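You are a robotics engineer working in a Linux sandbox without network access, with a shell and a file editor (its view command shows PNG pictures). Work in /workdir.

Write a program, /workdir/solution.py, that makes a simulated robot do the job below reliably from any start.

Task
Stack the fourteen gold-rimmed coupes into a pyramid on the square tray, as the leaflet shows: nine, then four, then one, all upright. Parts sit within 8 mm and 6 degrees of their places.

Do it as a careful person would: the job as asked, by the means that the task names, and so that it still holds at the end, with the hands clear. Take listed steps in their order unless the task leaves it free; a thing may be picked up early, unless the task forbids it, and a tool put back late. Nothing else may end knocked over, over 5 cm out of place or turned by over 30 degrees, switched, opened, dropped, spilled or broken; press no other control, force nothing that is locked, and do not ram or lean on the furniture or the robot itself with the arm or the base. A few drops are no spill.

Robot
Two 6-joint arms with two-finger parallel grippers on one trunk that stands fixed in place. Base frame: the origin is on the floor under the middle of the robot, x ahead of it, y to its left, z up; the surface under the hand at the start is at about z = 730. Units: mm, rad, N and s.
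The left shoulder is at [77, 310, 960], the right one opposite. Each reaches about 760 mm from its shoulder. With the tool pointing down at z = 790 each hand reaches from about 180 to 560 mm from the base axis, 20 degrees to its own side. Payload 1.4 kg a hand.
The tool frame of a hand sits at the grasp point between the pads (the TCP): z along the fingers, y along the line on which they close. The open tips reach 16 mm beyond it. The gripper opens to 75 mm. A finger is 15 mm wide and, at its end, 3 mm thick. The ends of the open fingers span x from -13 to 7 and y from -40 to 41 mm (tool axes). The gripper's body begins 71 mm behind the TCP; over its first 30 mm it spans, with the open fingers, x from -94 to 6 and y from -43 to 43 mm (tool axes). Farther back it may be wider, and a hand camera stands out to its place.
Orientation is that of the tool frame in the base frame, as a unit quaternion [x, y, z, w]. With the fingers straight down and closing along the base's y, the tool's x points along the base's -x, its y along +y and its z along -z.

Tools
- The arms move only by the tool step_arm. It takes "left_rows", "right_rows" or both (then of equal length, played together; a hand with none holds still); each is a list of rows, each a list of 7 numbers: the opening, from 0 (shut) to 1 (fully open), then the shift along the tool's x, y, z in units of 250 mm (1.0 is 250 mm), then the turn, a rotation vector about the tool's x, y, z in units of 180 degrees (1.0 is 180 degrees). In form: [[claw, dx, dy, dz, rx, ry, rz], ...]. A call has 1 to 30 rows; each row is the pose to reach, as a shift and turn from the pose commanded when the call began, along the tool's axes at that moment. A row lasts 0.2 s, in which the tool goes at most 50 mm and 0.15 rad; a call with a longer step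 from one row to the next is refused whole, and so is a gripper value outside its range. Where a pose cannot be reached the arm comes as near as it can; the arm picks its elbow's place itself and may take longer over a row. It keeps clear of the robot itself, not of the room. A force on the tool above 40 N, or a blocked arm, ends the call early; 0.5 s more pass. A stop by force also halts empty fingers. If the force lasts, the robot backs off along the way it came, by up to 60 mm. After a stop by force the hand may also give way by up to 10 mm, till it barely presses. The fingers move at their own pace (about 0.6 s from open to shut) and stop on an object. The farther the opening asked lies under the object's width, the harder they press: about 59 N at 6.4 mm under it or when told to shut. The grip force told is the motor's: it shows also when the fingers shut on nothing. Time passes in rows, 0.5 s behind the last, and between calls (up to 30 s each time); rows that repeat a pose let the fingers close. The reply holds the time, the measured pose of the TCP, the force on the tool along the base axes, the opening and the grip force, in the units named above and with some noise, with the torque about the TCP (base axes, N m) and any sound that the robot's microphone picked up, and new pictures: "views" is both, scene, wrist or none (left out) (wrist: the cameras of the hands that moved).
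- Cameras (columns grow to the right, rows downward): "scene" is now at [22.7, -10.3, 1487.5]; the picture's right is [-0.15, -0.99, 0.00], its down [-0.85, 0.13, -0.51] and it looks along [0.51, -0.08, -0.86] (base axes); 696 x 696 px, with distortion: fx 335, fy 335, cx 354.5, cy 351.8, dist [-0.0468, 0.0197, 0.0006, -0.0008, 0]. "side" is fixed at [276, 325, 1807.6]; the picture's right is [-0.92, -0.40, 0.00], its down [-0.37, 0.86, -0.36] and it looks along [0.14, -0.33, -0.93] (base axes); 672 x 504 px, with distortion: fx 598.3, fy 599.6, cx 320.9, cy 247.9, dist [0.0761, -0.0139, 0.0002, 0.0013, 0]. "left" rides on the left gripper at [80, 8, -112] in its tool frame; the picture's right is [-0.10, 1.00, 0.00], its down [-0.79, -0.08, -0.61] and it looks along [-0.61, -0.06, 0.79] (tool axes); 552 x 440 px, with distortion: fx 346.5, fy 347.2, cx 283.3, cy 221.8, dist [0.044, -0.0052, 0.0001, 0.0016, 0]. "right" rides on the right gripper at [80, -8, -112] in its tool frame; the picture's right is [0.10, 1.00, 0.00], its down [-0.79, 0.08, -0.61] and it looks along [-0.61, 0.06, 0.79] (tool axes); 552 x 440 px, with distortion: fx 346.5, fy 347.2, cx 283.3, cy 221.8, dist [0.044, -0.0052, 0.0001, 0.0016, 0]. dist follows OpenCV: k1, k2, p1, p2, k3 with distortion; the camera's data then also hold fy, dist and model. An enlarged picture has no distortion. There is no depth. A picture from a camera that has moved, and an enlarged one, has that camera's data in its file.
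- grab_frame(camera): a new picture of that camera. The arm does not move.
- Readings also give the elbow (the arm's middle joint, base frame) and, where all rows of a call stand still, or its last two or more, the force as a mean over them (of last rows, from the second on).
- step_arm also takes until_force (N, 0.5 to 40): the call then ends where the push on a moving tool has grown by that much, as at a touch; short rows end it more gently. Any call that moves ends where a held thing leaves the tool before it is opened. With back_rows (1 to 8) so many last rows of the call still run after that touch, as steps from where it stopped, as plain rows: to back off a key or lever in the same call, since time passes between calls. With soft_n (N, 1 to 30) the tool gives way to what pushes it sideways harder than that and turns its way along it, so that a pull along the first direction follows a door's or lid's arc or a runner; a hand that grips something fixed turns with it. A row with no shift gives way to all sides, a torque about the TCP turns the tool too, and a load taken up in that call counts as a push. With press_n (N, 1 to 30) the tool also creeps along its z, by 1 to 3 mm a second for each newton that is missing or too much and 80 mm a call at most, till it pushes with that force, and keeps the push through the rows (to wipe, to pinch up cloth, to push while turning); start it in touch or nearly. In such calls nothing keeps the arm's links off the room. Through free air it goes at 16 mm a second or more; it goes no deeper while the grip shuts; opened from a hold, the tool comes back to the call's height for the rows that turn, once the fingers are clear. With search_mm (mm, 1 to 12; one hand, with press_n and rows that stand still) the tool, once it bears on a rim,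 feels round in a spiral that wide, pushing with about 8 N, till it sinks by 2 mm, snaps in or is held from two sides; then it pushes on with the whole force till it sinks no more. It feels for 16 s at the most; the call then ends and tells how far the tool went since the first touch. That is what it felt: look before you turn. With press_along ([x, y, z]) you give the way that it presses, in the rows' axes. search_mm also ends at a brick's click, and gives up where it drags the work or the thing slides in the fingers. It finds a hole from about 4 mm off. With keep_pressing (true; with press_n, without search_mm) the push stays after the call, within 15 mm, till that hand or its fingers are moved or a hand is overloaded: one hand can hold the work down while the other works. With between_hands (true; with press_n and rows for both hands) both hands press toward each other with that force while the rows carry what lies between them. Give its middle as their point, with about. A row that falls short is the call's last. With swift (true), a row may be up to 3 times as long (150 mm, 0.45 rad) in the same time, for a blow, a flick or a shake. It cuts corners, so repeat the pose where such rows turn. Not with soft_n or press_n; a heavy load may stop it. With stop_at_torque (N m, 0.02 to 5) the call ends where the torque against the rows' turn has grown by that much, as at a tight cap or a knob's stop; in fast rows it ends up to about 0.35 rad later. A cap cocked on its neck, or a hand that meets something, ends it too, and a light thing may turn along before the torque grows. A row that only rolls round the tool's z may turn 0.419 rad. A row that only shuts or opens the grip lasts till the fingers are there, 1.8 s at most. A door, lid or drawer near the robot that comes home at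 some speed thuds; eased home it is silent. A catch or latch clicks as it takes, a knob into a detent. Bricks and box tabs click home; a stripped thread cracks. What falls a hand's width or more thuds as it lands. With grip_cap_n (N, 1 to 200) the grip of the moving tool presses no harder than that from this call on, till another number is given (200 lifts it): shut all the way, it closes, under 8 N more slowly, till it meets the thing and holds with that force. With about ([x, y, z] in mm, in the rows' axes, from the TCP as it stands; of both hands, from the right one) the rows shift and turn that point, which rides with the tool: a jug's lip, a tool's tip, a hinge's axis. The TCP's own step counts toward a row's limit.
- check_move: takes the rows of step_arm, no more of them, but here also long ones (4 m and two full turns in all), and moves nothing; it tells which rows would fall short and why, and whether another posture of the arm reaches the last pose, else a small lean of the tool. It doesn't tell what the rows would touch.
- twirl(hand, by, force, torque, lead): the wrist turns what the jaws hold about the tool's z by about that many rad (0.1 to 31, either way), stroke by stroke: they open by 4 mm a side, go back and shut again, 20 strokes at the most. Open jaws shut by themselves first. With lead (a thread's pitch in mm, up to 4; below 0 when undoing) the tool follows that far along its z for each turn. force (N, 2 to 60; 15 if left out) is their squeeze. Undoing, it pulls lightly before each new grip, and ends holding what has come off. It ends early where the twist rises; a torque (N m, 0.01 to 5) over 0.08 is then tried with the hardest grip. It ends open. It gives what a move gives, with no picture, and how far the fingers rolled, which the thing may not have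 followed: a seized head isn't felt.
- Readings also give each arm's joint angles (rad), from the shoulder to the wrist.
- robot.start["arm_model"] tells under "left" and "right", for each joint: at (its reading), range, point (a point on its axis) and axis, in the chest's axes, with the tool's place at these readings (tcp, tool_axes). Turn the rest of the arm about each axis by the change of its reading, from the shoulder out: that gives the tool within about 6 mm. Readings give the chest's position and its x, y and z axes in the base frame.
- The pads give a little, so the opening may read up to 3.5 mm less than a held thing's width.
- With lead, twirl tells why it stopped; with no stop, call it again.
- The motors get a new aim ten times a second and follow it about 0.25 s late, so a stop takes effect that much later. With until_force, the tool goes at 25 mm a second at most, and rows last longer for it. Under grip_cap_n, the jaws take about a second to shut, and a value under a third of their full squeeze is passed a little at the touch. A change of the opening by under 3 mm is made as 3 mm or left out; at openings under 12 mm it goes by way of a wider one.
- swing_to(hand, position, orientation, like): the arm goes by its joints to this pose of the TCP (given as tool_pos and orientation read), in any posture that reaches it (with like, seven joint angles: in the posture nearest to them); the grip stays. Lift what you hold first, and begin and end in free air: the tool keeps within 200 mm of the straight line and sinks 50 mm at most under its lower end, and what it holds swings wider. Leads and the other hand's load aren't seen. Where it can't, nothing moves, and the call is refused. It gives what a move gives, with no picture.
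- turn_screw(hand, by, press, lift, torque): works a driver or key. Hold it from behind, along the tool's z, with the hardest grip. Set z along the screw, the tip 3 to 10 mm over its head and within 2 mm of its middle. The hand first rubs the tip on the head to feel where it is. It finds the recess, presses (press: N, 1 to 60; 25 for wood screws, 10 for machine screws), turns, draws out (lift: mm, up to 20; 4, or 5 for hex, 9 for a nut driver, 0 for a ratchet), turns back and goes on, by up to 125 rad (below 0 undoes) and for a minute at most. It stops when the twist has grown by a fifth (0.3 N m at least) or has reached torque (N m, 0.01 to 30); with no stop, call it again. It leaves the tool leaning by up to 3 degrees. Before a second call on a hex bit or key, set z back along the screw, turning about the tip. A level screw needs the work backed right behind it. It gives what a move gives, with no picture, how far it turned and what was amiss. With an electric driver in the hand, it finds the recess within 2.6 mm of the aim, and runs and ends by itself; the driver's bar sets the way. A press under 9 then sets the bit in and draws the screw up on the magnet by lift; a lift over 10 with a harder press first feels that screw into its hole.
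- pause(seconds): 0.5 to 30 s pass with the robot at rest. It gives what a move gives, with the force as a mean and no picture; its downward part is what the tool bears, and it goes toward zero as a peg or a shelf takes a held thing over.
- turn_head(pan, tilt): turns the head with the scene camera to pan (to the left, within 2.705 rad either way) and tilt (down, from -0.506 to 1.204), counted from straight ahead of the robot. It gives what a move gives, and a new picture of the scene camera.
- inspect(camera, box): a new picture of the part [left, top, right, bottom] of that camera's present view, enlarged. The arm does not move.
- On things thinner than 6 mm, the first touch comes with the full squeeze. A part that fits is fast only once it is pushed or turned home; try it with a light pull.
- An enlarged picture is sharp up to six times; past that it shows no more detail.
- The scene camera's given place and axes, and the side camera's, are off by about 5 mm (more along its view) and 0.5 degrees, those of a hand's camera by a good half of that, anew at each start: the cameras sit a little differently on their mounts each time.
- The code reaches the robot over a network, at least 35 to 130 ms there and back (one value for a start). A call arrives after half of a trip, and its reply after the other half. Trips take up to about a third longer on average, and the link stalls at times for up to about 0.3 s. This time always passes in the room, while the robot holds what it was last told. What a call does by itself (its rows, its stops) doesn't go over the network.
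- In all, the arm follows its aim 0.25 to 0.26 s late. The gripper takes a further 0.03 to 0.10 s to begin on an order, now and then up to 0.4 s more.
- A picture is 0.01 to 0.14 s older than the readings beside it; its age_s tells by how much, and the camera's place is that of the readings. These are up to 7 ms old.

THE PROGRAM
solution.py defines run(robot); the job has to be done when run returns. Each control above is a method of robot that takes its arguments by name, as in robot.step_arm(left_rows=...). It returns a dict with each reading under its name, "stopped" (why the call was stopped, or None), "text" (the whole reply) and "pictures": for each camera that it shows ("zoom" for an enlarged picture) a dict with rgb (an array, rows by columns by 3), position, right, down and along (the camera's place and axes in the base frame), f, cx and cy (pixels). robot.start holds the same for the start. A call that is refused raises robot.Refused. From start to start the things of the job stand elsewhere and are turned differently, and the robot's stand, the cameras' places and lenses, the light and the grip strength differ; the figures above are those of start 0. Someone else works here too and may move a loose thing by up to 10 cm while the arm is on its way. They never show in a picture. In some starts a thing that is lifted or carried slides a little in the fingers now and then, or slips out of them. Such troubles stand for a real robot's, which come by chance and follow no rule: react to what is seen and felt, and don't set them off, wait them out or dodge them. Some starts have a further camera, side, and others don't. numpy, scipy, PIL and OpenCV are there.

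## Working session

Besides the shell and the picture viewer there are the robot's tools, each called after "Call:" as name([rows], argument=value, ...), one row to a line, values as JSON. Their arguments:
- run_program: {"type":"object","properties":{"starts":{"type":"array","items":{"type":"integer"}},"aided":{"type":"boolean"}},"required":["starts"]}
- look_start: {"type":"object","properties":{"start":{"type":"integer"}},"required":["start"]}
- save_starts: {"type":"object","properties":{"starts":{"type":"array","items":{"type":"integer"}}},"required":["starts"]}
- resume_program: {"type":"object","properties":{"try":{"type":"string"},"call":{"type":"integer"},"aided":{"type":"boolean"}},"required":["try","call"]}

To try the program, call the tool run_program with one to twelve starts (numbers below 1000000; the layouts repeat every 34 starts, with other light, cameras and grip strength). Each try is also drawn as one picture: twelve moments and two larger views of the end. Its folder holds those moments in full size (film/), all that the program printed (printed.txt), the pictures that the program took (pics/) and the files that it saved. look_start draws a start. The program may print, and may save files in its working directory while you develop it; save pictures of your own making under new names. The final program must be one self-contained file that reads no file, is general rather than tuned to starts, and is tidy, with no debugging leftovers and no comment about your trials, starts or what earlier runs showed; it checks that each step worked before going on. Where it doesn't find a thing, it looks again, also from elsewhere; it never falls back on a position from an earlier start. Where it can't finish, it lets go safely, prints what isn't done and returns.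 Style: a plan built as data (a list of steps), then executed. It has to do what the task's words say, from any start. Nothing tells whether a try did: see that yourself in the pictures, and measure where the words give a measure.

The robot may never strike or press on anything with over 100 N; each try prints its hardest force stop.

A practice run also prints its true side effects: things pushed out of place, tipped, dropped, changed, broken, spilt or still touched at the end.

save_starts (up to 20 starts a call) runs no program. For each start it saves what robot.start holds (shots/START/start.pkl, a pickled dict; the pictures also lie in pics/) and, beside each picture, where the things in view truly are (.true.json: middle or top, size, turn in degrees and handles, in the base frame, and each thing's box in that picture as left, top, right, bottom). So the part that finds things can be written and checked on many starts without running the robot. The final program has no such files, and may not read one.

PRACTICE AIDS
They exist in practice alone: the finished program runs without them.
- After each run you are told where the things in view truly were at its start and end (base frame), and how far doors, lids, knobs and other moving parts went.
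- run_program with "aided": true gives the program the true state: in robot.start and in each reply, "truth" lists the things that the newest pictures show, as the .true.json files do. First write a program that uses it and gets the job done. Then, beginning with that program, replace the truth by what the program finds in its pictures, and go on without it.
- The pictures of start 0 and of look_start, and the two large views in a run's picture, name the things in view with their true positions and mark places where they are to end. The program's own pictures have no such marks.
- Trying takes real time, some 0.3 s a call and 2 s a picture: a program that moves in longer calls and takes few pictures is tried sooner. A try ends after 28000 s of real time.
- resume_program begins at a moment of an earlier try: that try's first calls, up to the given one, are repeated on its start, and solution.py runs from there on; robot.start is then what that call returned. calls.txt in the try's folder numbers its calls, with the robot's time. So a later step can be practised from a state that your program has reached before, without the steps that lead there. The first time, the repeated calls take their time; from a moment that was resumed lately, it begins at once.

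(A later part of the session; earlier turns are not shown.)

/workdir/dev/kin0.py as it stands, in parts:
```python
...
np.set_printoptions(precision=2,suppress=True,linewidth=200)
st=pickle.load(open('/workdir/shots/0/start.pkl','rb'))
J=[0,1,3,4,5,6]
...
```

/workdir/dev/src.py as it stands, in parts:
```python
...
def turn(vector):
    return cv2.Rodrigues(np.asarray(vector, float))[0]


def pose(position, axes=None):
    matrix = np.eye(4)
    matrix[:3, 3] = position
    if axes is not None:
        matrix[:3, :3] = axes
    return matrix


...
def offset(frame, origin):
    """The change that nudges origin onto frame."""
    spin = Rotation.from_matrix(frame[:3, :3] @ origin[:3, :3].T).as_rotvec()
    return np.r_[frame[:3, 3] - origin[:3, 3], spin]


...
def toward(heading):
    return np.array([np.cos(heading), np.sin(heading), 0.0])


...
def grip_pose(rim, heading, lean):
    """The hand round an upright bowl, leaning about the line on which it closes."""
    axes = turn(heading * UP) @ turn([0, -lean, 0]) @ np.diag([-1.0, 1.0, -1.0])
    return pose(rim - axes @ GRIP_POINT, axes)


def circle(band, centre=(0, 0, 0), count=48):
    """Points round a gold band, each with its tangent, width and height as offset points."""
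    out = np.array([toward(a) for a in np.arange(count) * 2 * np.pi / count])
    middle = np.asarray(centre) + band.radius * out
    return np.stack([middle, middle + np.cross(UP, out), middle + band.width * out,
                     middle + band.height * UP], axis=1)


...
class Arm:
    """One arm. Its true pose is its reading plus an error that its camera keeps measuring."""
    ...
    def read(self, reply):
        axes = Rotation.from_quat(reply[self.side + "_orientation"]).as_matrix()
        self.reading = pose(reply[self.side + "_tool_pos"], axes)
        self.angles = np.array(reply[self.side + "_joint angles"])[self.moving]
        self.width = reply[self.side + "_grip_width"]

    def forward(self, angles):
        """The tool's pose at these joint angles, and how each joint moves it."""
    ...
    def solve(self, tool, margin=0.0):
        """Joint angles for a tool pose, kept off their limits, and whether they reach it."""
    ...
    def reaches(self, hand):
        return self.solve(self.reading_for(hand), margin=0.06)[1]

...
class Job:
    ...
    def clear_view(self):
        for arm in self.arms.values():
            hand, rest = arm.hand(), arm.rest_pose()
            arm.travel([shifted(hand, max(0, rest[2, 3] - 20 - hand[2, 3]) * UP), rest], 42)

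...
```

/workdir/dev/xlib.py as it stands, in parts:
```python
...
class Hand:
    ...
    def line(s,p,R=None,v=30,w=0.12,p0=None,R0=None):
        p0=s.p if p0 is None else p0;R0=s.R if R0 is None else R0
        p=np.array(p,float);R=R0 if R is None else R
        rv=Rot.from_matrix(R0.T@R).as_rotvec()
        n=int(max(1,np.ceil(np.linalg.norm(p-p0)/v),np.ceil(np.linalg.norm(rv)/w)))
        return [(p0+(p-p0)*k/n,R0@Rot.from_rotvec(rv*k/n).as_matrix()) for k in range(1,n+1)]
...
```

```bash
cd /workdir && grep -v "   rim\|locate\|TEXT" runs/006_start0/log.txt | cut -c1-230 | head -230
```

```text
[5 7s] tray 1.0 [ 1.75 -0.37 -4.25  0.    0.01  0.02]
[11 7s] survey 1.0 [0.13 0.05] loose 14 placed []
[18 25s] fingers left [-0.25 -2.25 -4.  ] 0.8
[25 42s] fingers right [-4.75 -1.75  7.  ] 0.78
[25 42s] CHOSE back row, middle right [ 491.6  -240.81  812.25] [25.    7.77 29.28] 78.32 [[492.0, -241.0, 840.0], [514.0, -45.0, 840.0]]
[26 46s]   pick 50.0 [-1.3   2.3  -3.44] [0.38 0.53 0.61] [-0.45 -0.08  0.36]
[27 48s]   pick 26 [ 0.86 -1.71  0.24] [-0.16 -0.25 -0.11] [-0.27 -0.01  0.14]
[28 50s]   pick 0 [-0.1  -1.52 -0.87] [-0.09  0.11 -0.37] [-0.24 -0.13  0.09]
[29 51s]   pick 0 [ 0.39 -1.47  0.96] [-0.08 -0.08 -0.36] [-0.17 -0.14  0.06]
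[30 52s]   pick 0 [ 0.55 -0.41  1.83] [-0.13  0.   -0.07] [-0.21 -0.11  0.08]
[31 54s]   width 60.4
[32 56s]   carry [-2.91 -1.24 -6.81] 0.93 held [-5.28 -0.2  -4.84] 60.4
[33 59s]   carry [-0.64 -3.1  -1.98] 0.41 held [-5.24 -0.25 -4.84] 60.4
[34 61s]   lower 10 [-3.59 -0.94 -0.31] [ 0.12 -0.47 -0.13] held [-3.86 -0.28 -5.32] lag [-2.05 -3.1  -0.44]
[35 62s]   lower 10 [ 1.99  1.01 -0.15] [ 0.12 -0.38  0.17] held [-3.63 -0.32 -5.62] lag [-0.49 -1.33 -0.66]
[36 64s]   lower 10 [ 1.23  1.08 -0.6 ] [ 0.15 -0.18  0.17] held [-3.81 -0.29 -5.38] lag [ 0.19  0.45 -0.61]
[37 65s]   lower 3.5 [-0.97  0.97  3.26] [0.11 0.02 0.18] held [-3.82 -0.33 -5.38] lag [-1.   -0.37  1.88]
[38 66s]   lower 3.5 [-0.18  0.76 -0.22] [ 0.03 -0.11  0.17] held [-3.9  -0.36 -5.32] lag [-1.43  0.21  1.64]
[39 68s]   lower -1.0 [-0.28  0.57  1.34] [0.08 0.11 0.13] held [-3.83 -0.43 -5.5 ] lag [-1.68  0.04  2.82]
[45 76s] survey 0.98 [0.   0.03] loose 13 placed [(0.5, 1.1, 0.1)]
[45 76s] CHOSE back row, left left [484.46 141.54 812.25] [ 25.   -20.51 -69.96] 15.06 [[484.0, 142.0, 840.0], [515.0, 33.0, 840.0]]
[46 80s]   pick 50.0 [-0.82 -3.83 -5.5 ] [-0.13  0.35 -0.37] [-0.32  0.22  0.35]
[47 82s]   pick 26 [1.44 1.07 1.39] [-0.26  0.    0.17] [-0.05  0.05  0.  ]
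[48 85s]   pick 0 [-0.9   1.86 -1.95] [ 0.06 -0.    0.25] [ 0.09 -0.14 -0.16]
[49 86s]   pick 0 [-0.05  1.6   0.53] [-0.   -0.18  0.23] [ 0.05 -0.16 -0.19]
[50 87s]   pick 0 [-0.15  1.36  1.04] [ 0.06 -0.1   0.07] [ 0.02 -0.15 -0.18]
[51 88s]   pick 0 [-0.06 -0.19  1.04] [ 0.06 -0.1  -0.11] [ 0.08 -0.15 -0.19]
[52 90s]   width 59.2
[53 92s]   carry [-3.99  2.79 -6.9 ] 1.37 held [-2.95  0.32 -5.08] 59.2
[54 94s]   carry [ 2.94  4.03 -0.55] 0.56 held [-3.11  0.32 -4.84] 59.2
[55 97s]   lower 10 [-0.74 -0.86  1.32] [-0.16  0.25 -0.22] held [-3.46  0.46 -4.48] lag [-0.73  3.31  1.63]
[56 98s]   lower 3.5 [ 0.71 -0.38 -1.3 ] [ 0.23 -0.06 -0.3 ] held [-3.22  0.43 -4.75] lag [-0.5   2.3   0.35]
[57 100s]   lower -1.0 [ 1.1  -0.69  1.37] [-0.07 -0.47  0.09] held [-3.63  0.39 -4.3 ] lag [-0.46  2.18  2.14]
[63 108s] survey 0.96 [-0.11 -0.03] loose 12 placed [(0.5, 1.1, 0.2), (0.1, -2.0, 0.0)]
[63 108s] CHOSE back row, right right [ 391.29 -240.07  812.25] [25.   10.2  70.44] 14.0 [[391.0, -240.0, 840.0], [521.0, -116.0, 840.0]]
[64 113s]   pick 50.0 [-2.53 -0.46 -1.59] [-0.15  0.37  0.49] [-0.42 -0.1   0.33]
[65 115s]   pick 26 [-0.44 -0.44 -0.99] [-0.04  0.19 -0.03] [-0.31 -0.08  0.2 ]
[66 117s]   pick 0 [ 1.24 -0.05  0.8 ] [ 0.06 -0.15 -0.11] [-0.06 -0.1  -0.04]
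[67 119s]   width 60.5
[68 121s]   carry [-5.23 -1.44 -5.11] 1.55 held [-4.15 -0.27 -4.58] 60.5
[69 124s]   carry [ 0.88 -2.6  -0.65] 0.68 held [-4.72 -0.22 -3.74] 60.5
[70 126s]   lower 10 [-0.63 -0.59  1.83] [-0.02  0.12  0.27] held [-4.85 -0.18 -3.58] lag [-0.79 -1.81  1.58]
[71 128s]   lower 3.5 [-0.94 -0.92 -0.81] [-0.09 -0.04  0.26] held [-5.12 -0.32 -3.21] lag [-0.3  -3.29  1.21]
[72 129s]   lower 3.5 [ 0.84  0.03 -0.79] [ 0.05 -0.25  0.26] held [-5.24 -0.26 -3.12] lag [-0.33 -2.49  0.3 ]
[73 130s]   lower -1.0 [0.36 0.22 0.83] [ 0.03 -0.06 -0.3 ] held [-5.15 -0.34 -3.15] lag [-0.22 -2.34  1.4 ]
[79 139s] survey 0.94 [0.1  0.01] loose 11 placed [(0.5, 1.1, 0.1), (0.1, -2.0, 0.0), (-0.1, 0.6, 0.1)]
[79 139s] CHOSE middle row, middle left [384.03 141.33 812.25] [ 25.   -26.14 -14.19] 13.93 [[384.0, 141.0, 840.0], [446.0, -42.0, 840.0]]
[80 144s]   pick 50.0 [-1.51 -2.14 -2.76] [ 0.08  0.37 -0.49] [-0.34  0.29  0.46]
[81 146s]   pick 26 [ 1.39 -0.28  0.16] [-0.18 -0.31 -0.05] [-0.31  0.27  0.27]
[82 148s]   pick 0 [-1.07  1.38 -1.26] [0.31 0.15 0.58] [-0.03  0.03 -0.04]
[83 149s]   pick 0 [0.7  0.68 1.45] [-0.06 -0.18  0.23] [ 0.08 -0.06 -0.09]
[84 151s]   width 60.5
[85 153s]   carry [-3.51  1.13 -5.06] 1.08 held [-4.31  0.26 -4.98] 60.5
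[86 156s]   carry [ 1.9   2.05 -1.77] 1.2 held [-5.55  0.29 -2.96] 60.5
[87 158s]   lower 10 [-3.83 -1.92  1.99] [-0.32  0.13 -0.05] held [-4.53  0.02 -4.44] lag [-1.68  0.78  1.78]
[88 159s]   lower 10 [-0.55 -1.9  -1.48] [-0.35  0.13  0.04] held [-4.38  0.02 -4.62] lag [-1.98 -0.46  0.18]
[89 161s]   lower 10 [ 0.46  0.25 -0.59] [-0.29  0.43  0.03] held [-4.38  0.18 -4.78] lag [-1.71 -0.61 -0.3 ]
[90 162s]   lower 3.5 [-2.37  1.38  2.59] [0.08 0.19 0.2 ] held [-2.87  0.14 -5.84] lag [-2.19  0.69  1.82]
[91 164s]   lower 3.5 [ 0.79  0.61 -0.61] [ 0.14 -0.2   0.15] held [-2.98  0.16 -5.72] lag [-1.96  0.33  1.31]
[92 165s]   lower -1.0 [ 1.15 -0.1   1.75] [-0.04 -0.34 -0.26] held [-2.96  0.15 -5.75] lag [-0.31  0.46  2.89]
[93 166s]   lower -1.0 [ 2.18 -0.16  1.34] [ 0.05 -0.45 -0.31] held [-3.4   0.12 -5.23] lag [ 1.22 -0.14  4.54]
[99 174s] survey 0.84 [0.01 0.02] loose 10 placed [(0.5, 1.1, 0.2), (0.1, -2.0, 0.1), (-0.1, 0.6, 0.0), (3.6, -0.9, 0.4)]
[99 174s] CHOSE middle row, left left [281.29 128.88 812.25] [ 25.   -37.78 -41.4 ] 2.44 [[281.0, 129.0, 840.0], [445.0, 28.0, 840.0]]
[100 180s]   pick 50.0 [-2.   -0.68 -1.54] [ 0.01  0.41 -0.67] [-0.2   0.2   0.28]
[101 182s]   pick 26 [-0.16  0.05 -0.2 ] [-0.28 -0.14  0.02] [-0.16  0.13  0.18]
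[102 184s]   pick 0 [-0.69  0.65 -1.46] [ 0.17 -0.03  0.38] [-0.04 -0.03 -0.06]
[103 186s]   width 60.5
[104 187s]   carry [-3.1   1.4  -2.02] 1.5 held [-2.2   0.48 -4.02] 60.5
[105 191s]   carry [ -7.72   4.58 -13.77] 2.75 held [10.98  0.84  6.66] 59.3
[106 193s]   lower 10 [-0.75  3.06 -1.21] [-0.76 -0.11  0.26] held [10.95  0.82  6.75] lag [-1.19  1.37  0.2 ]
[107 194s]   lower 10 [ 1.41  0.08 -0.01] [ 0.77  0.13 -0.15] held [10.95  0.85  6.8 ] lag [-0.22  0.51  0.12]
[108 196s]   lower 3.5 [-0.88 -1.3   1.78] [-0.01  0.11 -0.35] held [10.94  0.81  6.71] lag [-0.9   1.42  1.78]
[109 197s]   lower 3.5 [ 1.11 -1.21  0.82] [ 0.06 -0.39 -0.14] held [10.93  0.82  6.65] lag [-0.63  0.08  2.64]
[110 198s]   lower 3.5 [-0.5  -0.69 -1.81] [-0.21  0.3   0.1 ] held [10.94  0.8   6.88] lag [-1.38  0.27  1.21]
[111 199s]   lower -1.0 [-0.33  0.04  1.39] [-0.01  0.27  0.12] held [10.99  0.84  6.74] lag [-1.51  0.22  2.27]
[117 208s] survey 0.76 [ 0.01 -0.03] loose 9 placed [(0.5, 1.1, 0.2), (-1.4, -3.4, 0.2), (-0.1, 0.6, 0.0), (2.8, -1.4, 0.5), (0.8, -0.0, 0.2)]
[117 208s] CHOSE middle row, right right [ 302.6  -217.63  812.25] [25.   18.69 46.39] 1.14 [[303.0, -218.0, 840.0], [451.0, -117.0, 840.0]]
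[118 213s]   pick 50.0 [-0.82  0.22 -0.44] [0.22 0.39 0.53] [-0.42 -0.14  0.34]
[119 215s]   pick 26 [ 0.45 -0.95 -0.38] [-0.2   0.08 -0.44] [-0.33 -0.14  0.25]
[120 217s]   pick 0 [-0.26 -0.13 -0.62] [-0.19  0.12 -0.4 ] [-0.17 -0.1   0.07]
[121 219s]   width 60.4
[122 221s]   carry [-3.07 -1.1  -2.97] 0.54 held [-2.91 -0.06 -3.33] 60.4
[123 223s]   carry [-0.86 -1.26 -2.51] 0.69 held [-2.94 -0.12 -3.28] 60.4
[124 225s]   lower 10 [-2.12  0.48  1.79] [-0.07  0.37 -0.01] held [-2.85 -0.13 -3.34] lag [-2.78 -3.12 -0.47]
[125 226s]   lower 10 [0.21 0.37 0.03] [0.09 0.1  0.02] held [-2.74 -0.1  -3.49] lag [-2.81 -2.45 -0.58]
[126 228s]   lower 3.5 [-0.25 -0.56  0.37] [-0.05  0.18 -0.01] held [-2.29 -0.21 -4.14] lag [-2.13 -2.29 -0.65]
[127 230s]   lower -1.0 [-1.05 -0.7   2.61] [ 0.64  0.62 -0.01] held [-1.4   0.02 -5.53] lag [-1.35 -2.64  1.22]
[128 231s]   lower -1.0 [-0.7  -0.19  2.86] [ 0.14  0.94 -0.12] held [-1.3  -0.03 -5.77] lag [-1.55 -2.88  3.82]
[129 232s]   lower -1.0 [-0.51  0.19  3.94] [-0.88  2.18 -0.01] held [-0.48 -0.23 -7.09] lag [-1.18 -1.88  6.65]
[130 234s]   lower -1.0 [ 1.8  -0.05  3.01] [-0.53  1.34  0.16] held [-1.01 -0.11 -6.46] lag [-0.26 -1.46  9.97]
[131 235s]   lower -1.0 [3.7  0.06 2.64] [-0.62  1.45 -0.04] held [-1.8  -0.06 -5.6 ] lag [ 1.85 -0.03 13.02]
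[132 237s]   lower -1.0 [ 1.73 -1.27  2.63] [0.21 0.92 0.1 ] held [-1.15 -0.04 -6.79] lag [ 4.7   0.85 15.02]
[138 245s] survey 0.69 [0.07 0.11] loose 8 placed [(0.5, 1.0, 0.1), (-1.3, -3.5, 0.2), (-0.3, 0.5, 0.1), (3.4, -1.4, 0.3), (0.8, -0.1, 0.2), (4.6, 3.1, 0.5)]
[138 245s] CHOSE front row, middle left [427.18 228.18 812.25] [ 25.   -11.11 -22.75] 14.03 [[427.0, 228.0, 840.0], [372.0, 23.0, 840.0], [380.0, -44.0, 840.0]]
[139 249s]   pick 50.0 [-0.3  -1.94 -3.08] [ 0.52  0.33 -0.89] [-0.13  0.03  0.17]
[140 251s]   pick 26 [-1.96  0.31 -0.43] [ 0.   -0.04  0.26] [-0.11  0.03  0.08]
[141 253s]   pick 0 [ 0.1   0.97 -0.71] [-0.   -0.05  0.4 ] [-0.1   0.04 -0.01]
[142 255s]   width 60.2
[143 257s]   carry [-3.02 -0.38 -4.62] 1.23 held [-3.55  0.27 -4.14] 60.2
[144 260s]   carry [-1.09  2.84 -1.91] 0.38 held [-3.41  0.26 -4.35] 60.2
[145 262s]   carry [ 1.36  1.89 -0.46] 0.4 held [-3.62  0.21 -4.  ] 60.2
[146 264s]   lower 10 [-2.93 -0.12 -1.27] [0.05 0.52 0.06] held [-3.75  0.05 -3.74] lag [-1.7   3.17  0.01]
[147 265s]   lower 10 [-0.14 -1.49 -0.23] [ 0.05 -0.18  0.04] held [-3.37  0.19 -4.28] lag [-1.09  2.31 -0.35]
[148 267s]   lower 3.5 [-0.26 -2.01  0.94] [-0.04 -0.49  0.02] held [-3.91  0.04 -3.56] lag [-2.52  1.57  0.62]
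[149 268s]   lower 3.5 [-0.1  -0.85 -0.57] [-0.2   0.31 -0.38] held [-3.56  0.02 -3.91] lag [-2.3   0.69 -0.07]
[150 270s]   lower -1.0 [1.39 0.95 2.38] [-0.04  0.22  0.06] held [-3.57  0.07 -3.97] lag [-1.32  0.44  2.18]
[151 271s]   lower -1.0 [2.37 0.69 1.45] [-0.02  0.53 -0.  ] held [-3.52  0.07 -4.12] lag [ 1.11 -0.01  3.46]
[157 279s] survey 0.6 [0.02 0.03] loose 7 placed [(0.4, 1.0, 0.1), (-1.3, -3.5, 0.2), (-0.3, 0.5, 0.1), (3.4, -1.4, 0.2), (0.8, -0.1, 0.2), (4.6, 3.0, 0.3), (3.6, -0.1, 0.0)]
[157 279s] CHOSE front row, left left [341.32 276.12 812.25] [ 25.    -4.91 -40.91] 1.92 [[341.0, 276.0, 840.0], [378.0, 25.0, 840.0]]
[158 283s]   pick 50.0 [-0.09  0.45 -3.02] [ 0.63  0.25 -0.86] [-0.3   0.06  0.28]
[159 285s]   pick 26 [-0.38  0.71 -0.13] [0.21 0.01 0.09] [-0.2   0.04  0.16]
[160 287s]   pick 0 [-0.55  0.86 -0.62] [0.15 0.05 0.31] [ 0.04  0.01 -0.02]
[161 289s]   width 60.9
[162 291s]   carry [-4.   -1.01 -1.41] 1.04 held [-2.43  0.43 -4.96] 60.9
[163 294s]   carry [ 0.81  3.63 -0.34] 1.39 held [-1.97  0.44 -5.54] 60.9
[164 297s]   lower 10 [0.19 0.17 0.89] [ 0.12 -0.1  -0.08] held [-2.44  0.4  -4.99] lag [0.2  2.31 1.53]
[165 299s]   lower 3.5 [-0.47 -0.81 -0.05] [ 0.27 -0.24 -0.19] held [-2.16  0.47 -5.58] lag [0.25 2.63 0.82]
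[166 300s]   lower -1.0 [-1.02 -2.28  1.9 ] [-1.44  0.26 -0.38] held [-2.35 -0.11 -5.41] lag [-1.47  2.36  3.17]
[167 302s]   lower -1.0 [ 0.05 -2.73  1.89] [-1.12  0.62 -0.17] held [-2.31 -0.12 -5.41] lag [-2.95  0.11  4.96]
[168 303s]   lower -1.0 [-0.26 -2.93  2.31] [-0.97  1.11 -0.22] held [-1.9  -0.15 -5.99] lag [-4.63 -2.44  6.54]
[169 305s]   lower -1.0 [ 2.6  -3.21  1.99] [-0.39  1.4  -0.31] held [-2.99 -0.03 -4.76] lag [-5.51 -5.08  9.03]
[170 306s]   lower -1.0 [ 3.55 -3.21  2.15] [-0.23  2.01 -0.41] held [-3.21  0.04 -4.67] lag [-4.67 -9.25 10.83]
[171 308s]   lower -1.0 [ 1.73 -3.04  1.63] [-0.54  0.65 -0.3 ] held [-3.24  0.02 -4.8 ] lag [ -5.06 -12.48  12.  ]
[177 317s] survey 0.52 [ 0.07 -0.  ] loose 6 placed [(0.5, 1.0, 0.1), (-1.3, -3.5, 0.2), (-0.3, 0.5, 0.1), (3.4, -1.4, 0.3), (0.8, -0.1, 0.1), (4.6, 3.0, 0.4), (3.6, -0.1, 0.0), (-2.0, -1.0, 0.2)]
[177 317s] CHOSE front row, right right [ 326.95 -336.58  812.25] [25.   -7.86 50.32] 3.79 [[327.0, -337.0, 840.0], [385.0, -120.0, 840.0]]
[178 321s]   pick 50.0 [ 0.01 -0.87 -1.69] [-0.6   0.45  0.49] [-0.21  0.05  0.17]
[179 323s]   pick 26 [ 0.34 -0.33  0.05] [-0.15 -0.19 -0.36] [-0.18  0.02  0.13]
[180 325s]   pick 0 [ 0.47 -0.73  1.28] [ 0.14 -0.32 -0.12] [-0.07 -0.02  0.02]
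[181 327s]   width 59.2
[182 329s]   carry [-5.19  1.58 -1.96] 1.73 held [-2.37 -0.16 -5.95] 59.2
[183 332s]   carry [-0.16 -1.05 -2.03] 0.41 held [-3.42 -0.11 -4.58] 59.2
[184 334s]   lower 10 [ 0.04  0.06 -1.72] [-0.23 -0.12  0.24] held [-3.92 -0.19 -3.86] lag [-2.09 -2.18 -2.17]
[185 336s]   lower 3.5 [-1.93 -0.03  0.97] [0.14 0.38 0.27] held [-3.24 -0.21 -4.94] lag [-2.56 -2.76 -1.8 ]
[186 337s]   lower 3.5 [-0.05  0.44  0.14] [0.02 0.15 0.29] held [-3.4  -0.17 -4.65] lag [-3.2  -2.9  -1.72]
[187 339s]   lower -1.0 [ 0.89 -0.19  1.54] [ 0.14  0.06 -0.15] held [-3.62 -0.17 -4.43] lag [-2.4  -2.55  0.22]
[188 340s]   lower -1.0 [ 0.35 -0.12  1.91] [ 0.31  0.27 -0.1 ] held [-3.25 -0.16 -5.07] lag [-1.2  -2.78  1.56]
[189 341s]   lower -1.0 [0.42 0.11 1.84] [-0.02  0.16 -0.08] held [-3.26 -0.12 -5.03] lag [-1.63 -1.49  3.37]
[190 343s]   lower -1.0 [-0.16  0.3   2.59] [ 0.46  0.72 -0.03] held [-2.57 -0.02 -6.24] lag [-1.16 -0.31  5.22]
[191 344s]   lower -1.0 [1.34 0.85 2.65] [ 0.33  1.23 -0.05] held [-2.95  0.28 -6.14] lag [-0.89  0.63  7.4 ]
[192 346s]   lower -1.0 [1.59 0.9  3.39] [-0.47  2.47  0.3 ] held [-2.31 -0.01 -7.48] lag [ 0.4   2.72 10.05]
```

View /workdir/runs/006_start0/film.png

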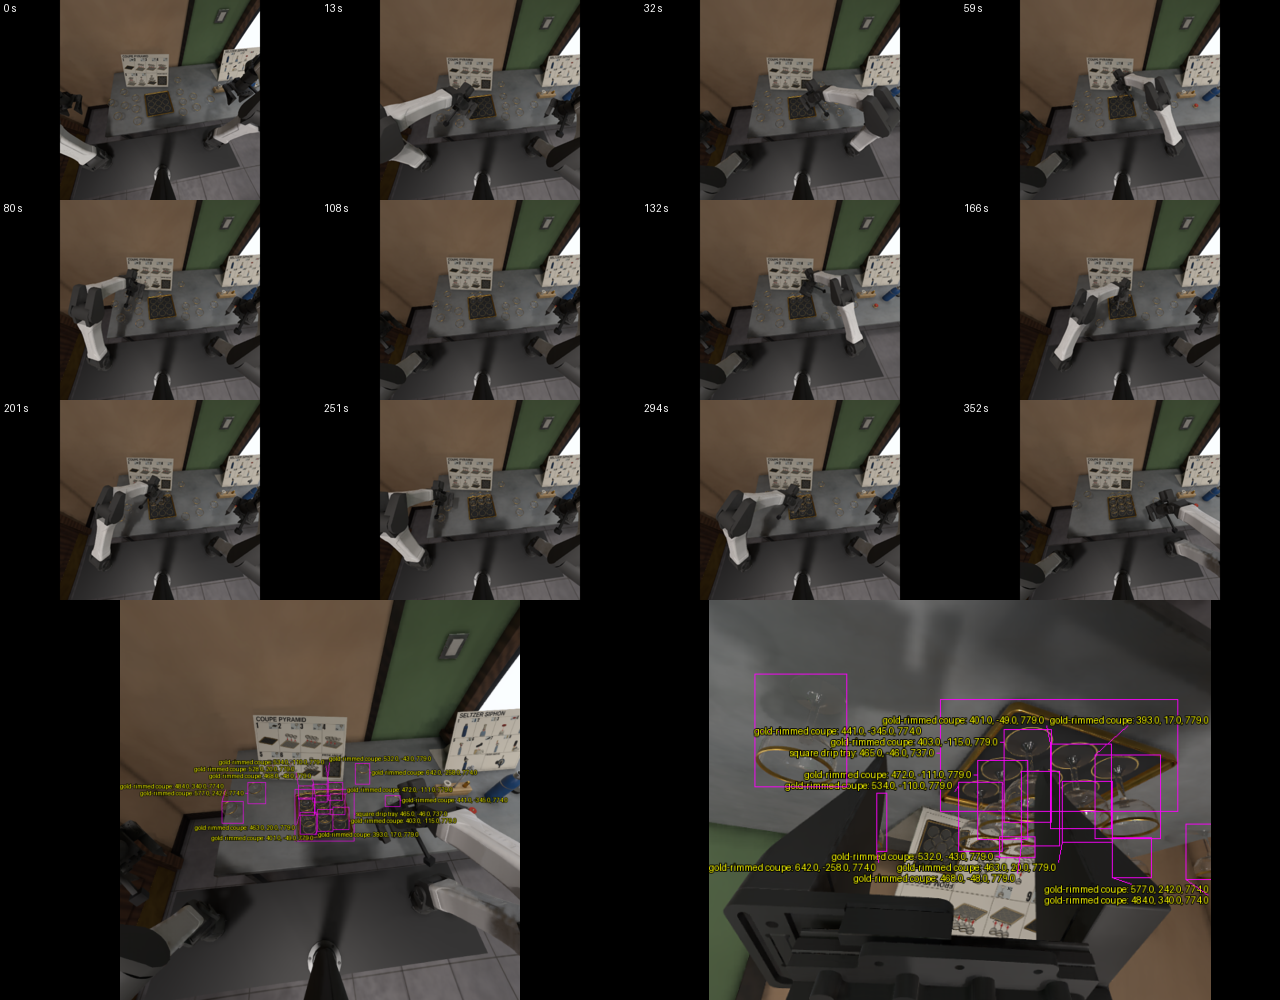

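```bash
cd /workdir && sed -n 335,362p dev/src.py; cat runs/006_start0/printed.txt; ls runs/006_start0/pics | wc -l; ls runs/006_start0/pics | head -40 | tr '\n' ' '; head -c 1500 runs/006_start0/calls.txt; tail -8 runs/006_start0/log.txt | cut -c1-600
```

```text
        if seen is None:
            raise Trouble("the tray is not in sight")
        self.tray = upright(seen[:3, 3], bearing(seen[:, 0]))
        self.level = self.tray @ inv(seen)

    def rim_level(self, layer):
        """The height of a layer's rims; layer None is the bare table."""
        return self.tray[2, 3] + RIM_HEIGHT + (-TRAY_FLOOR if layer is None else layer * COUPE_HEIGHT)

    def spot(self, place, pitch=PLACE_PITCH):
        """Where the middle of the rim belongs."""
        flat = apply(self.tray, np.array([place.back, place.left, 0]) * pitch)
        return np.r_[flat[:2], self.rim_level(place.layer)]

    @staticmethod
    def coupes_in(view, z, low, high):
        """The standing coupes that a view shows with their rims at about this height."""
        score, grid = view.circle_map(RIM, z, low - 45, high + 45, 1.0)
        peaks = (score == cv2.dilate(score, np.ones((21, 21)))) & (score > 0.2)
        found = []
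        for centre in grid[peaks][np.argsort(-score[peaks])[:25]]:
            guess = pose(centre)
            fit = view.fit(lambda x: view.local(apply(nudged(guess, x), RIM_POINTS)),
                           [5, 5, 5, 0.1, 0.1, 1e-4], reach=4)
            if fit.hits > 0.55 * len(RIM_POINTS) and abs(fit.x[2]) < 15:
                found.append(Coupe(centre + fit.x[:3], norm(fit.x[3:5])))
        return found

not done: fill [Place(name='front row, right', layer=0, back=-1, left=-1)] the right arm stopped: it fell short
real 310 cpu 22
318
000_left.json 000_left.png 000_right.json 000_right.png 000_scene.json 000_scene.png 000_side.json 000_side.png 004_scene.json 004_scene.png 005_scene.json 005_scene.png 006_zoom.json 006_zoom.png 007_zoom.json 007_zoom.png 008_zoom.json 008_zoom.png 009_zoom.json 009_zoom.png 010_zoom.json 010_zoom.png 011_zoom.json 011_zoom.png 012_zoom.json 012_zoom.png 013_left.json 013_left.png 015_left.json 015_left.png 016_left.json 016_left.png 017_left.json 017_left.png 019_left.json 019_left.png 020_left.json 020_left.png 023_right.json 023_right.png 1 2.9 s step_arm
2 5.7 s step_arm
3 6.8 s turn_head
4 6.9 s grab_frame
5 7.5 s inspect
6 7.7 s inspect
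7 8.0 s inspect
8 8.2 s inspect
9 8.4 s inspect
10 8.7 s inspect
11 8.8 s inspect
12 12.9 s step_arm
13 14.8 s step_arm
14 16.5 s step_arm
15 18.7 s step_arm
16 20.6 s step_arm
17 22.2 s step_arm
18 25.3 s step_arm
19 29.4 s step_arm
20 31.7 s step_arm
21 33.4 s step_arm
22 35.4 s step_arm
23 37.3 s step_arm
24 38.9 s step_arm
25 41.8 s step_arm
26 46.1 s step_arm
27 48.2 s step_arm
28 50.2 s step_arm
29 51.3 s step_arm
30 52.5 s step_arm
31 54.3 s step_arm
32 56.2 s step_arm
33 59.0 s step_arm
34 60.9 s step_arm
35 62.4 s step_arm
36 63.6 s step_arm
37 65.1 s step_arm
38 66.5 s step_arm
39 68.0 s step_arm
40 69.3 s step_arm
41 71.5 s step_arm
42 75.7 s step_arm
43 75.8 s inspect
44 76.1 s inspect
45 76.3 s inspect
46 80.5 s step_arm
47 82.5 s step_arm
48 84.6 s step_arm
49 85.9 s step_arm
50 87.0 s step_arm
51 88.0 s step_arm
52 89.9 s step_arm
53 91.7 s step_arm
54 94.5 s step_arm
55 96.6 s step_arm
56 98.3 s step_arm
57 99.6 s step_arm
58 100.8 s step_arm
59 103.1 s step_arm
60 108.5 s step_arm
61 108.6 s inspect
62 109.0 s inspect
63 109.2 s inspect
64 113.1 s step_arm
65 115.2 s step_arm
66 117.3 s step_arm
67 119.3 s step_arm
68 121.1 s step_arm
69 124.2 s step_arm
70 126.1 s step_arm
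71 127.8 s step_arm
72 128.8 s step_arm
73 130.3 s step_arm
74 131.6 s step_arm
75 133.8 s step_arm
76 139.2 s step_arm
77 139.3 s inspect
78 139.7 s inspect
79 139.9 s inspect
80 144.1 s[190 343s]   lower -1.0 [-0.16  0.3   2.59] [ 0.46  0.72 -0.03] held [-2.57 -0.02 -6.24] lag [-1.16 -0.31  5.22]
[191 344s]    rim 1 42 0.88 [0.38 0.3  0.07] [0.05 1.65]
[191 344s]    locate 7 460 0.6 [0.03 0.05 0.46] [-0.02 -0.03  0.03]
[191 344s]   lower -1.0 [1.34 0.85 2.65] [ 0.33  1.23 -0.05] held [-2.95  0.28 -6.14] lag [-0.89  0.63  7.4 ]
[192 346s]    rim 1 42 0.89 [-1.2  -0.27  0.89] [-0.46  3.15]
[192 346s]    locate 7 449 0.57 [-0.27  0.75  0.06] [-0.03  0.09  0.12]
[192 346s]   lower -1.0 [1.59 0.9  3.39] [-0.47  2.47  0.3 ] held [-2.31 -0.01 -7.48] lag [ 0.4   2.72 10.05]
[195 352s] TEXT step_arm ["right hand out of reach, approached as far as the arm can: row 11 (row 11: the arm would meet the robot's body; short by 7.0 mm and 0.035 rad)"]
```

```bash
cd /workdir && cat > dev/t9.py <<'E'
import sys,pickle,numpy as np
sys.path.insert(0,'dev'); from src import *
np.set_printoptions(precision=1,suppress=True,linewidth=200)
calls=pickle.load(open(sys.argv[1]+'/calls.pkl','rb'))
st=pickle.load(open('shots/0/start.pkl','rb'))
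class R: start=st
data={}
for side in('left','right'):
    arm=Arm(R,side); arm.read(calls[0][2]); arm.command=arm.reading; D=[]
    for n,(name,k,r) in enumerate(calls):
        if name!='step_arm' or side+'_rows' not in k: continue
        rows=np.array(k[side+'_rows']); P=[arm.command]+[arm.command@pose(w[1:4]*250,turn(w[4:]*np.pi)) for w in rows]
        prev=arm.reading; arm.read(r); arm.command=P[-1]
        J=arm.forward(arm.angles)[1]
        lag=np.linalg.solve(J,offset(arm.reading,arm.command))
        d=[offset(b,a) for a,b in zip(P,P[1:])]; d=[x for x in d if norm(x)>1e-6]
        if not d: continue
        dq=np.linalg.solve(J,d[-1]); mv=np.linalg.solve(J,offset(arm.reading,prev)); tot=np.linalg.solve(J,offset(P[-1],P[0]))
        D.append((n,lag*1e3,dq*1e3,mv*1e3,tot*1e3,arm.angles,J[2]))
    data[side]=D
import matplotlib; matplotlib.use('Agg'); import matplotlib.pyplot as plt
f,ax=plt.subplots(2,6,figsize=(15,6))
for i,side in enumerate(data):
    D=data[side]
    for j in range(6):
        ax[i,j].scatter([np.arcsinh(d[3][j]) if abs(d[3][j])<30 else np.sign(d[2][j])*5 for d in D],[d[1][j] for d in D],c=[d[0] for d in D],s=10); ax[i,j].grid()
plt.tight_layout();plt.savefig('dev/o.png',dpi=75)
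E
python3 dev/t9.py runs/006_start0 2>&1 | tail -5
```

```text
Traceback (most recent call last):
  File "/workdir/dev/t9.py", line 21, in <module>
    import matplotlib; matplotlib.use('Agg'); import matplotlib.pyplot as plt
    ^^^^^^^^^^^^^^^^^
ModuleNotFoundError: No module named 'matplotlib'
```

```bash
cd /workdir && cat > dev/plot.py <<'E'
import cv2,numpy as np
def panel(x,y,W=250,H=220,c=None,title=''):
    x=np.array(x,float);y=np.array(y,float);im=np.full((H,W,3),255,np.uint8)
    x0,x1=x.min(),x.max();y0,y1=y.min(),y.max()
    X=lambda v:int(30+(v-x0)/(x1-x0+1e-9)*(W-40));Y=lambda v:int(H-15-(v-y0)/(y1-y0+1e-9)*(H-30))
    cv2.line(im,(X(0),0),(X(0),H),(200,200,200));cv2.line(im,(0,Y(0)),(W,Y(0)),(200,200,200))
    for k,(a,b) in enumerate(zip(x,y)): cv2.circle(im,(X(a),Y(b)),2,(200,0,0) if c is None else c[k],-1)
    for t,p in((f'{y1:.1f}',(0,20)),(f'{y0:.1f}',(0,H-15)),(f'{x0:.1f}',(25,H-2)),(f'{x1:.1f}',(W-35,H-2)),(title,(80,10))): cv2.putText(im,t,p,0,0.35,(0,0,0))
    cv2.rectangle(im,(0,0),(W-1,H-1),(0,0,0)); return im
E
sed -i '/^import matplotlib/,$d' dev/t9.py; cat >> dev/t9.py <<'E'
from plot import panel
cv2.imwrite('dev/o.png',np.vstack([np.hstack([panel([np.arcsinh(d[3][j]) if abs(d[3][j])<30 else np.sign(d[2][j])*5 for d in D],[d[1][j] for d in D],title=f'{s} j{j}') for j in range(6)]) for s,D in data.items()]))
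E
python3 dev/t9.py runs/006_start0
```

```text
(no output)
```

View /workdir/dev/o.png

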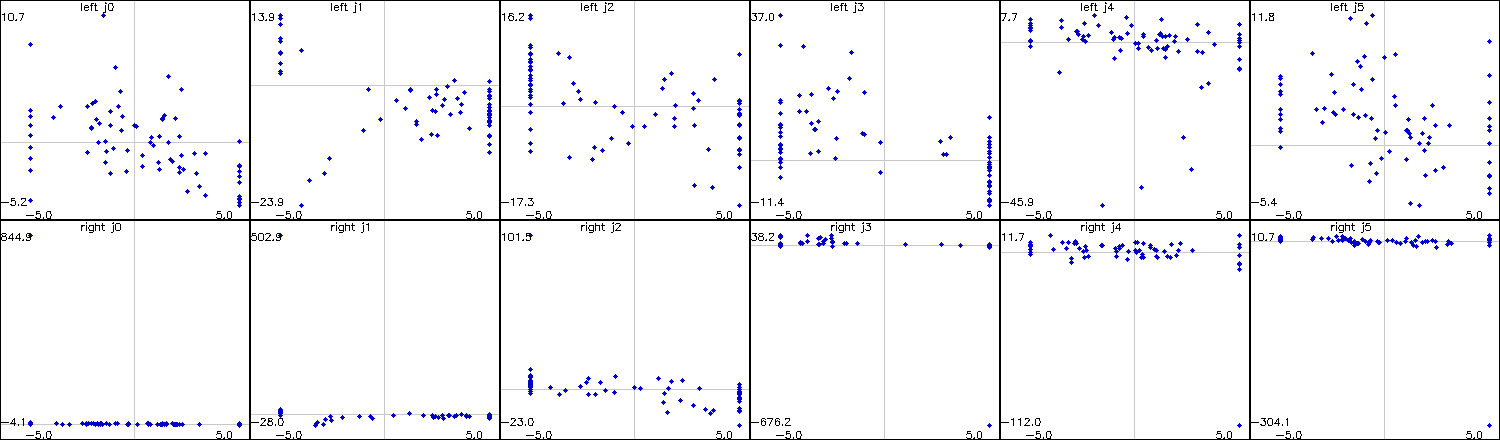

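```bash
cd /workdir && grep -rh -i "short\|reach" runs/00[345]*/printed.txt runs/00[345]*/*.txt | cut -c1-420 | sort -u | head -20; cat dev/t7.py dev/t8.py; cat dev/xlib.py
```

```text
right hand would fall short: row 1 (row 1: the arm can't take that pose from this posture; short by 209.0 mm and 0.0 rad; no clear posture reaches the last pose from here)
import pickle,sys,time
sys.path.insert(0,'dev')
from vis import *
# rectify the mean wrist picture on the finger's planes
ims=[]
for s,side in [(2,'left'),(7,'left'),(0,'right')]:
    o=pickle.load(open(f'runs/005_start{s}/out.pkl','rb'))
    rs=[w[3] for w in o['wrist'] if w[0]==side];r=rs[0]
    m=np.mean([np.log(r['pictures'][side]['rgb'].mean(2)+5) for r in rs],0).astype('f4');m=np.clip((m-2.6)*110,0,255).astype('u1')
    v=View(r['pictures'][side]);tool=pose(r[side+'_tool_pos'],Rotation.from_quat(r[side+'_orientation']).as_matrix())
    row=[]
    for sg in (1,-1):
        Z,Y=np.meshgrid(np.arange(25,-35,-.2),np.arange(30,60,.2),indexing='ij')
        a=cv2.cvtColor(v.sample(m,v.pixels(v.local(apply(tool,np.stack([Z*0+6,sg*Y,Z],-1))))),8);a[25::50,::3]=(0,255,0);a[::3,::50]=(0,255,0);row.append(a)
        Z,X=np.meshgrid(np.arange(25,-35,-.2),np.arange(-40,10,.2),indexing='ij')
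        a=cv2.cvtColor(v.sample(m,v.pixels(v.local(apply(tool,np.stack([X,Z*0+sg*37.5,Z],-1))))),8);a[25::50,::3]=(0,255,0);a[::3,::50]=(0,255,0);row.append(a)
    ims.append(np.hstack(row))
cv2.imwrite('dev/a.png',np.vstack(ims))
import pickle,sys,time
sys.path.insert(0,'dev')
from vis import *
from scipy.optimize import minimize
np.set_printoptions(precision=2,suppress=True,linewidth=200)
def model(m):
    C=np.array([[6,54.5+m[0],-31],[6,45+m[1],-10+m[2]],[6,40.5+m[3],16],[6,37.5,16],[-4+m[4],37.5,16],[-36+m[5],37.5,-25]])
    out=[]
    for sg in (1,-1):
        K=(C*[1,sg,1])[::sg]
        for a,b,n in zip(K,K[1:],(10,12,4,3,14)[::sg]):
            for t in (np.arange(n)+.5)/n: out.append([a+t*(b-a),a+(t+.01)*(b-a)])
    return np.array(out)
def score(v,M,G,pts,shifts):
    px=v.pixels(apply(M,pts));d=px[:,1]-px[:,0];d/=np.linalg.norm(d,axis=1)[:,None];n=np.c_[-d[:,1],d[:,0]]
    sp=v.pixels(apply(M,pts[None,:,0]+shifts[:,None]))
    return np.einsum('knj,nj->kn',v.sample(G,sp),n).mean(1)
def grad(rgbs,sig):
    m=cv2.GaussianBlur(np.mean([np.log(r.mean(2)+10) for r in rgbs],0).astype('f4'),(0,0),sig)
    G=np.dstack([cv2.Sobel(m,-1,*d,scale=1/8) for d in ((1,0),(0,1))])
    mag=cv2.GaussianBlur(cv2.dilate(np.linalg.norm(G,axis=2),np.ones((7,7))),(0,0),2)
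    return G/(mag[...,None]+.03)
def find(v,M,G,pts):
    c=np.zeros(3)
    for span,step in ((10,1),(1.5,.25)):
        g=np.arange(-span,span+.01,step);S=c+np.stack(np.meshgrid(g,g,g),-1).reshape(-1,3)
        sc=score(v,M,G,pts,S);c=S[sc.argmax()]
    return c,sc.max()
D=[]
def add(r,side,rgbs):
    v=View(r['pictures'][side]);tool=pose(r[side+'_tool_pos'],Rotation.from_quat(r[side+'_orientation']).as_matrix())
    D.append((v,inv(v.pose)@tool,grad(rgbs,1.2)))
for s in [0,2,5,7]:
    o=pickle.load(open(f'runs/005_start{s}/out.pkl','rb'))
    for side in ('left','right'):
        rs=[w[3] for w in o['wrist'] if w[0]==side];add(rs[0],side,[r['pictures'][side]['rgb'] for r in rs])
m=np.zeros(6);X=np.array([find(*d,model(m))[0] for d in D])
f=lambda x:-sum(score(*d,model(x[:6]),x[None,6+3*i:9+3*i])[0] for i,d in enumerate(D))
r=minimize(f,np.r_[m,X.ravel()],method='L-BFGS-B',jac=lambda x:np.array([(f(x+.1*e)-f(x-.1*e))/.2 for e in np.eye(len(x))]));m=r.x[:6];print(m,r.fun/8)
for d in D: print(*find(*d,model(m)))
D=[]
for s in range(34):
    st=pickle.load(open(f'shots/{s}/start.pkl','rb'))
    for side in ('left','right'): add(st,side,[st['pictures'][side]['rgb']])
t=time.time();R=np.array([np.r_[find(*d,model(m))] for d in D]);print((time.time()-t)/68)
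print(R.reshape(-1,8)[[0,2,5,7]]);print(np.sort(R[:,3])[:12])
for k in (0,1): print(R[k::2].mean(0),R[k::2].std(0),np.abs(R[k::2]).max(0))
import numpy as np,pickle,sys
from scipy.spatial.transform import Rotation as Rot
sys.path.insert(0,'/workdir/dev')
from kin0 import Arm,rot,toolR
class Hand:
    def __init__(s,robot,side):
        s.robot=robot;s.side=side;st=robot.start
        s.arm=Arm(st,side)
        s.p=np.array(st[side+'_tool_pos']);s.R=Rot.from_quat(st[side+'_orientation']).as_matrix();s.g=1.0;s.last=st
        s.log=[]
    def rows(s,poses,g):
        return [[g,*(s.R.T@(p-s.p)/250).tolist(),*(Rot.from_matrix(s.R.T@R).as_rotvec()/np.pi).tolist()] for p,R in poses]
    def play(s,poses,g=None,tag='',**kw):
        g=s.g if g is None else g
        for i in range(0,len(poses),30):
            part=poses[i:i+30]
            r=s.robot.step_arm(**{s.side+'_rows':s.rows(part,g)},**kw)
            s.p,s.R=part[-1];s.g=g;s.last=r
        s.report(tag);return r
    def report(s,tag,r=None):
        r=r or s.last
        p,R=s.read(r)
        q=np.array(r[s.side+'_joint angles'])[[0,1,3,4,5,6]]
        qc,e=s.arm.ik(s.p,s.R,q);qr,_=s.arm.ik(p,R,q)
        s.log.append((tag,s.p.copy(),s.R.copy(),{k:v for k,v in r.items() if k!='pictures'}))
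        print(f"{tag:8s} t={r['clock']:.1f} cmd",s.p.round(1),'dp',(p-s.p).round(1),'dq mrad',((qr-qc)*1000).round(1),'F',r[s.side+'_ft_force'],'w',r[s.side+'_grip_width'],r[s.side+'_gripper_force'],r['stopped'] or '')
    def read(s,r=None):
        r=r or s.last
        return np.array(r[s.side+'_tool_pos']),Rot.from_quat(r[s.side+'_orientation']).as_matrix()
    def line(s,p,R=None,v=30,w=0.12,p0=None,R0=None):
        p0=s.p if p0 is None else p0;R0=s.R if R0 is None else R0
        p=np.array(p,float);R=R0 if R is None else R
        rv=Rot.from_matrix(R0.T@R).as_rotvec()
        n=int(max(1,np.ceil(np.linalg.norm(p-p0)/v),np.ceil(np.linalg.norm(rv)/w)))
        return [(p0+(p-p0)*k/n,R0@Rot.from_rotvec(rv*k/n).as_matrix()) for k in range(1,n+1)]
    def go(s,p,R=None,v=30,g=None,hold=0,tag='',**kw):
        L=s.line(p,R,v);return s.play(L+[L[-1]]*hold,g,tag,**kw)
def project(c,P):
    d=np.asarray(P,float)-c['position'];w=d@c['along'];x=d@c['right']/w;y=d@c['down']/w
    if 'dist' in c:
        k1,k2,p1,p2,k3=c['dist'];r=x*x+y*y;k=1+k1*r+k2*r*r+k3*r**3
        x,y=x*k+2*p1*x*y+p2*(r+2*x*x),y*k+p1*(r+2*y*y)+2*p2*x*y
    return np.stack([c['f']*x+c['cx'],c.get('fy',c['f'])*y+c['cy']],-1)
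def zoom(robot,name,c,P,half):
    u,v=project(c,P);H,W=c['rgb'].shape[:2]
    hx=half;hy=half*H/W
    u=np.clip(u,hx,W-hx);v=np.clip(v,hy,H-hy)
    return robot.inspect(camera=name,box=[int(u-hx),int(v-hy),int(u+hx),int(v+hy)])
```

```bash
cd /workdir && cat dev/src.py > solution.py && cat >> solution.py <<'E'

def run(robot):
    job = Job(robot); job.clear_view()
    def ok(arm, r, az, z, lean, swing=0):
        h = grip_pose(np.r_[(arm.shoulder + r*toward(az))[:2], z], az+swing, lean)
        mid = grip_pose(np.r_[(arm.shoulder + 330*toward(az))[:2], z], az, lean)
        rows=[]
        for p in (mid,h):
            s = offset(inv(arm.command) @ p, np.eye(4)); rows.append([1, *(s[:3]/250).tolist(), *(s[3:]/np.pi).tolist()])
        rep = robot.check_move(**{arm.side+'_rows': rows})
        return rep, arm.reaches(h)
    arm = job.arms['right']
    print(ok(arm, 300, 0, 900, .4)); print(ok(arm, 120, 0, 900, .4))
    for az, swing in ((0,0),(40,0),(-46,0),(0,30),(0,-30)):
      for z in (815, 865, 940, 1020):
        for lean in (25, 35, 44):
            if az and lean==44: continue
            lo, hi = 130, 290; why=''
            for _ in range(4):
                m = (lo+hi)/2
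                rep, mine = ok(arm, m, np.radians(az), z, np.radians(lean), np.radians(swing))
                if 'short' in rep['text']: lo = m; why = rep['text'][35:90]
                else: hi = m
            mine = next((r for r in range(130,400,5) if arm.reaches(grip_pose(np.r_[(arm.shoulder + r*toward(np.radians(az)))[:2], z], np.radians(az+swing), np.radians(lean)))),None)
            print(az, swing, z, lean, 'min r', hi, 'mine', mine, why)
E
```

```text
(no output)
```

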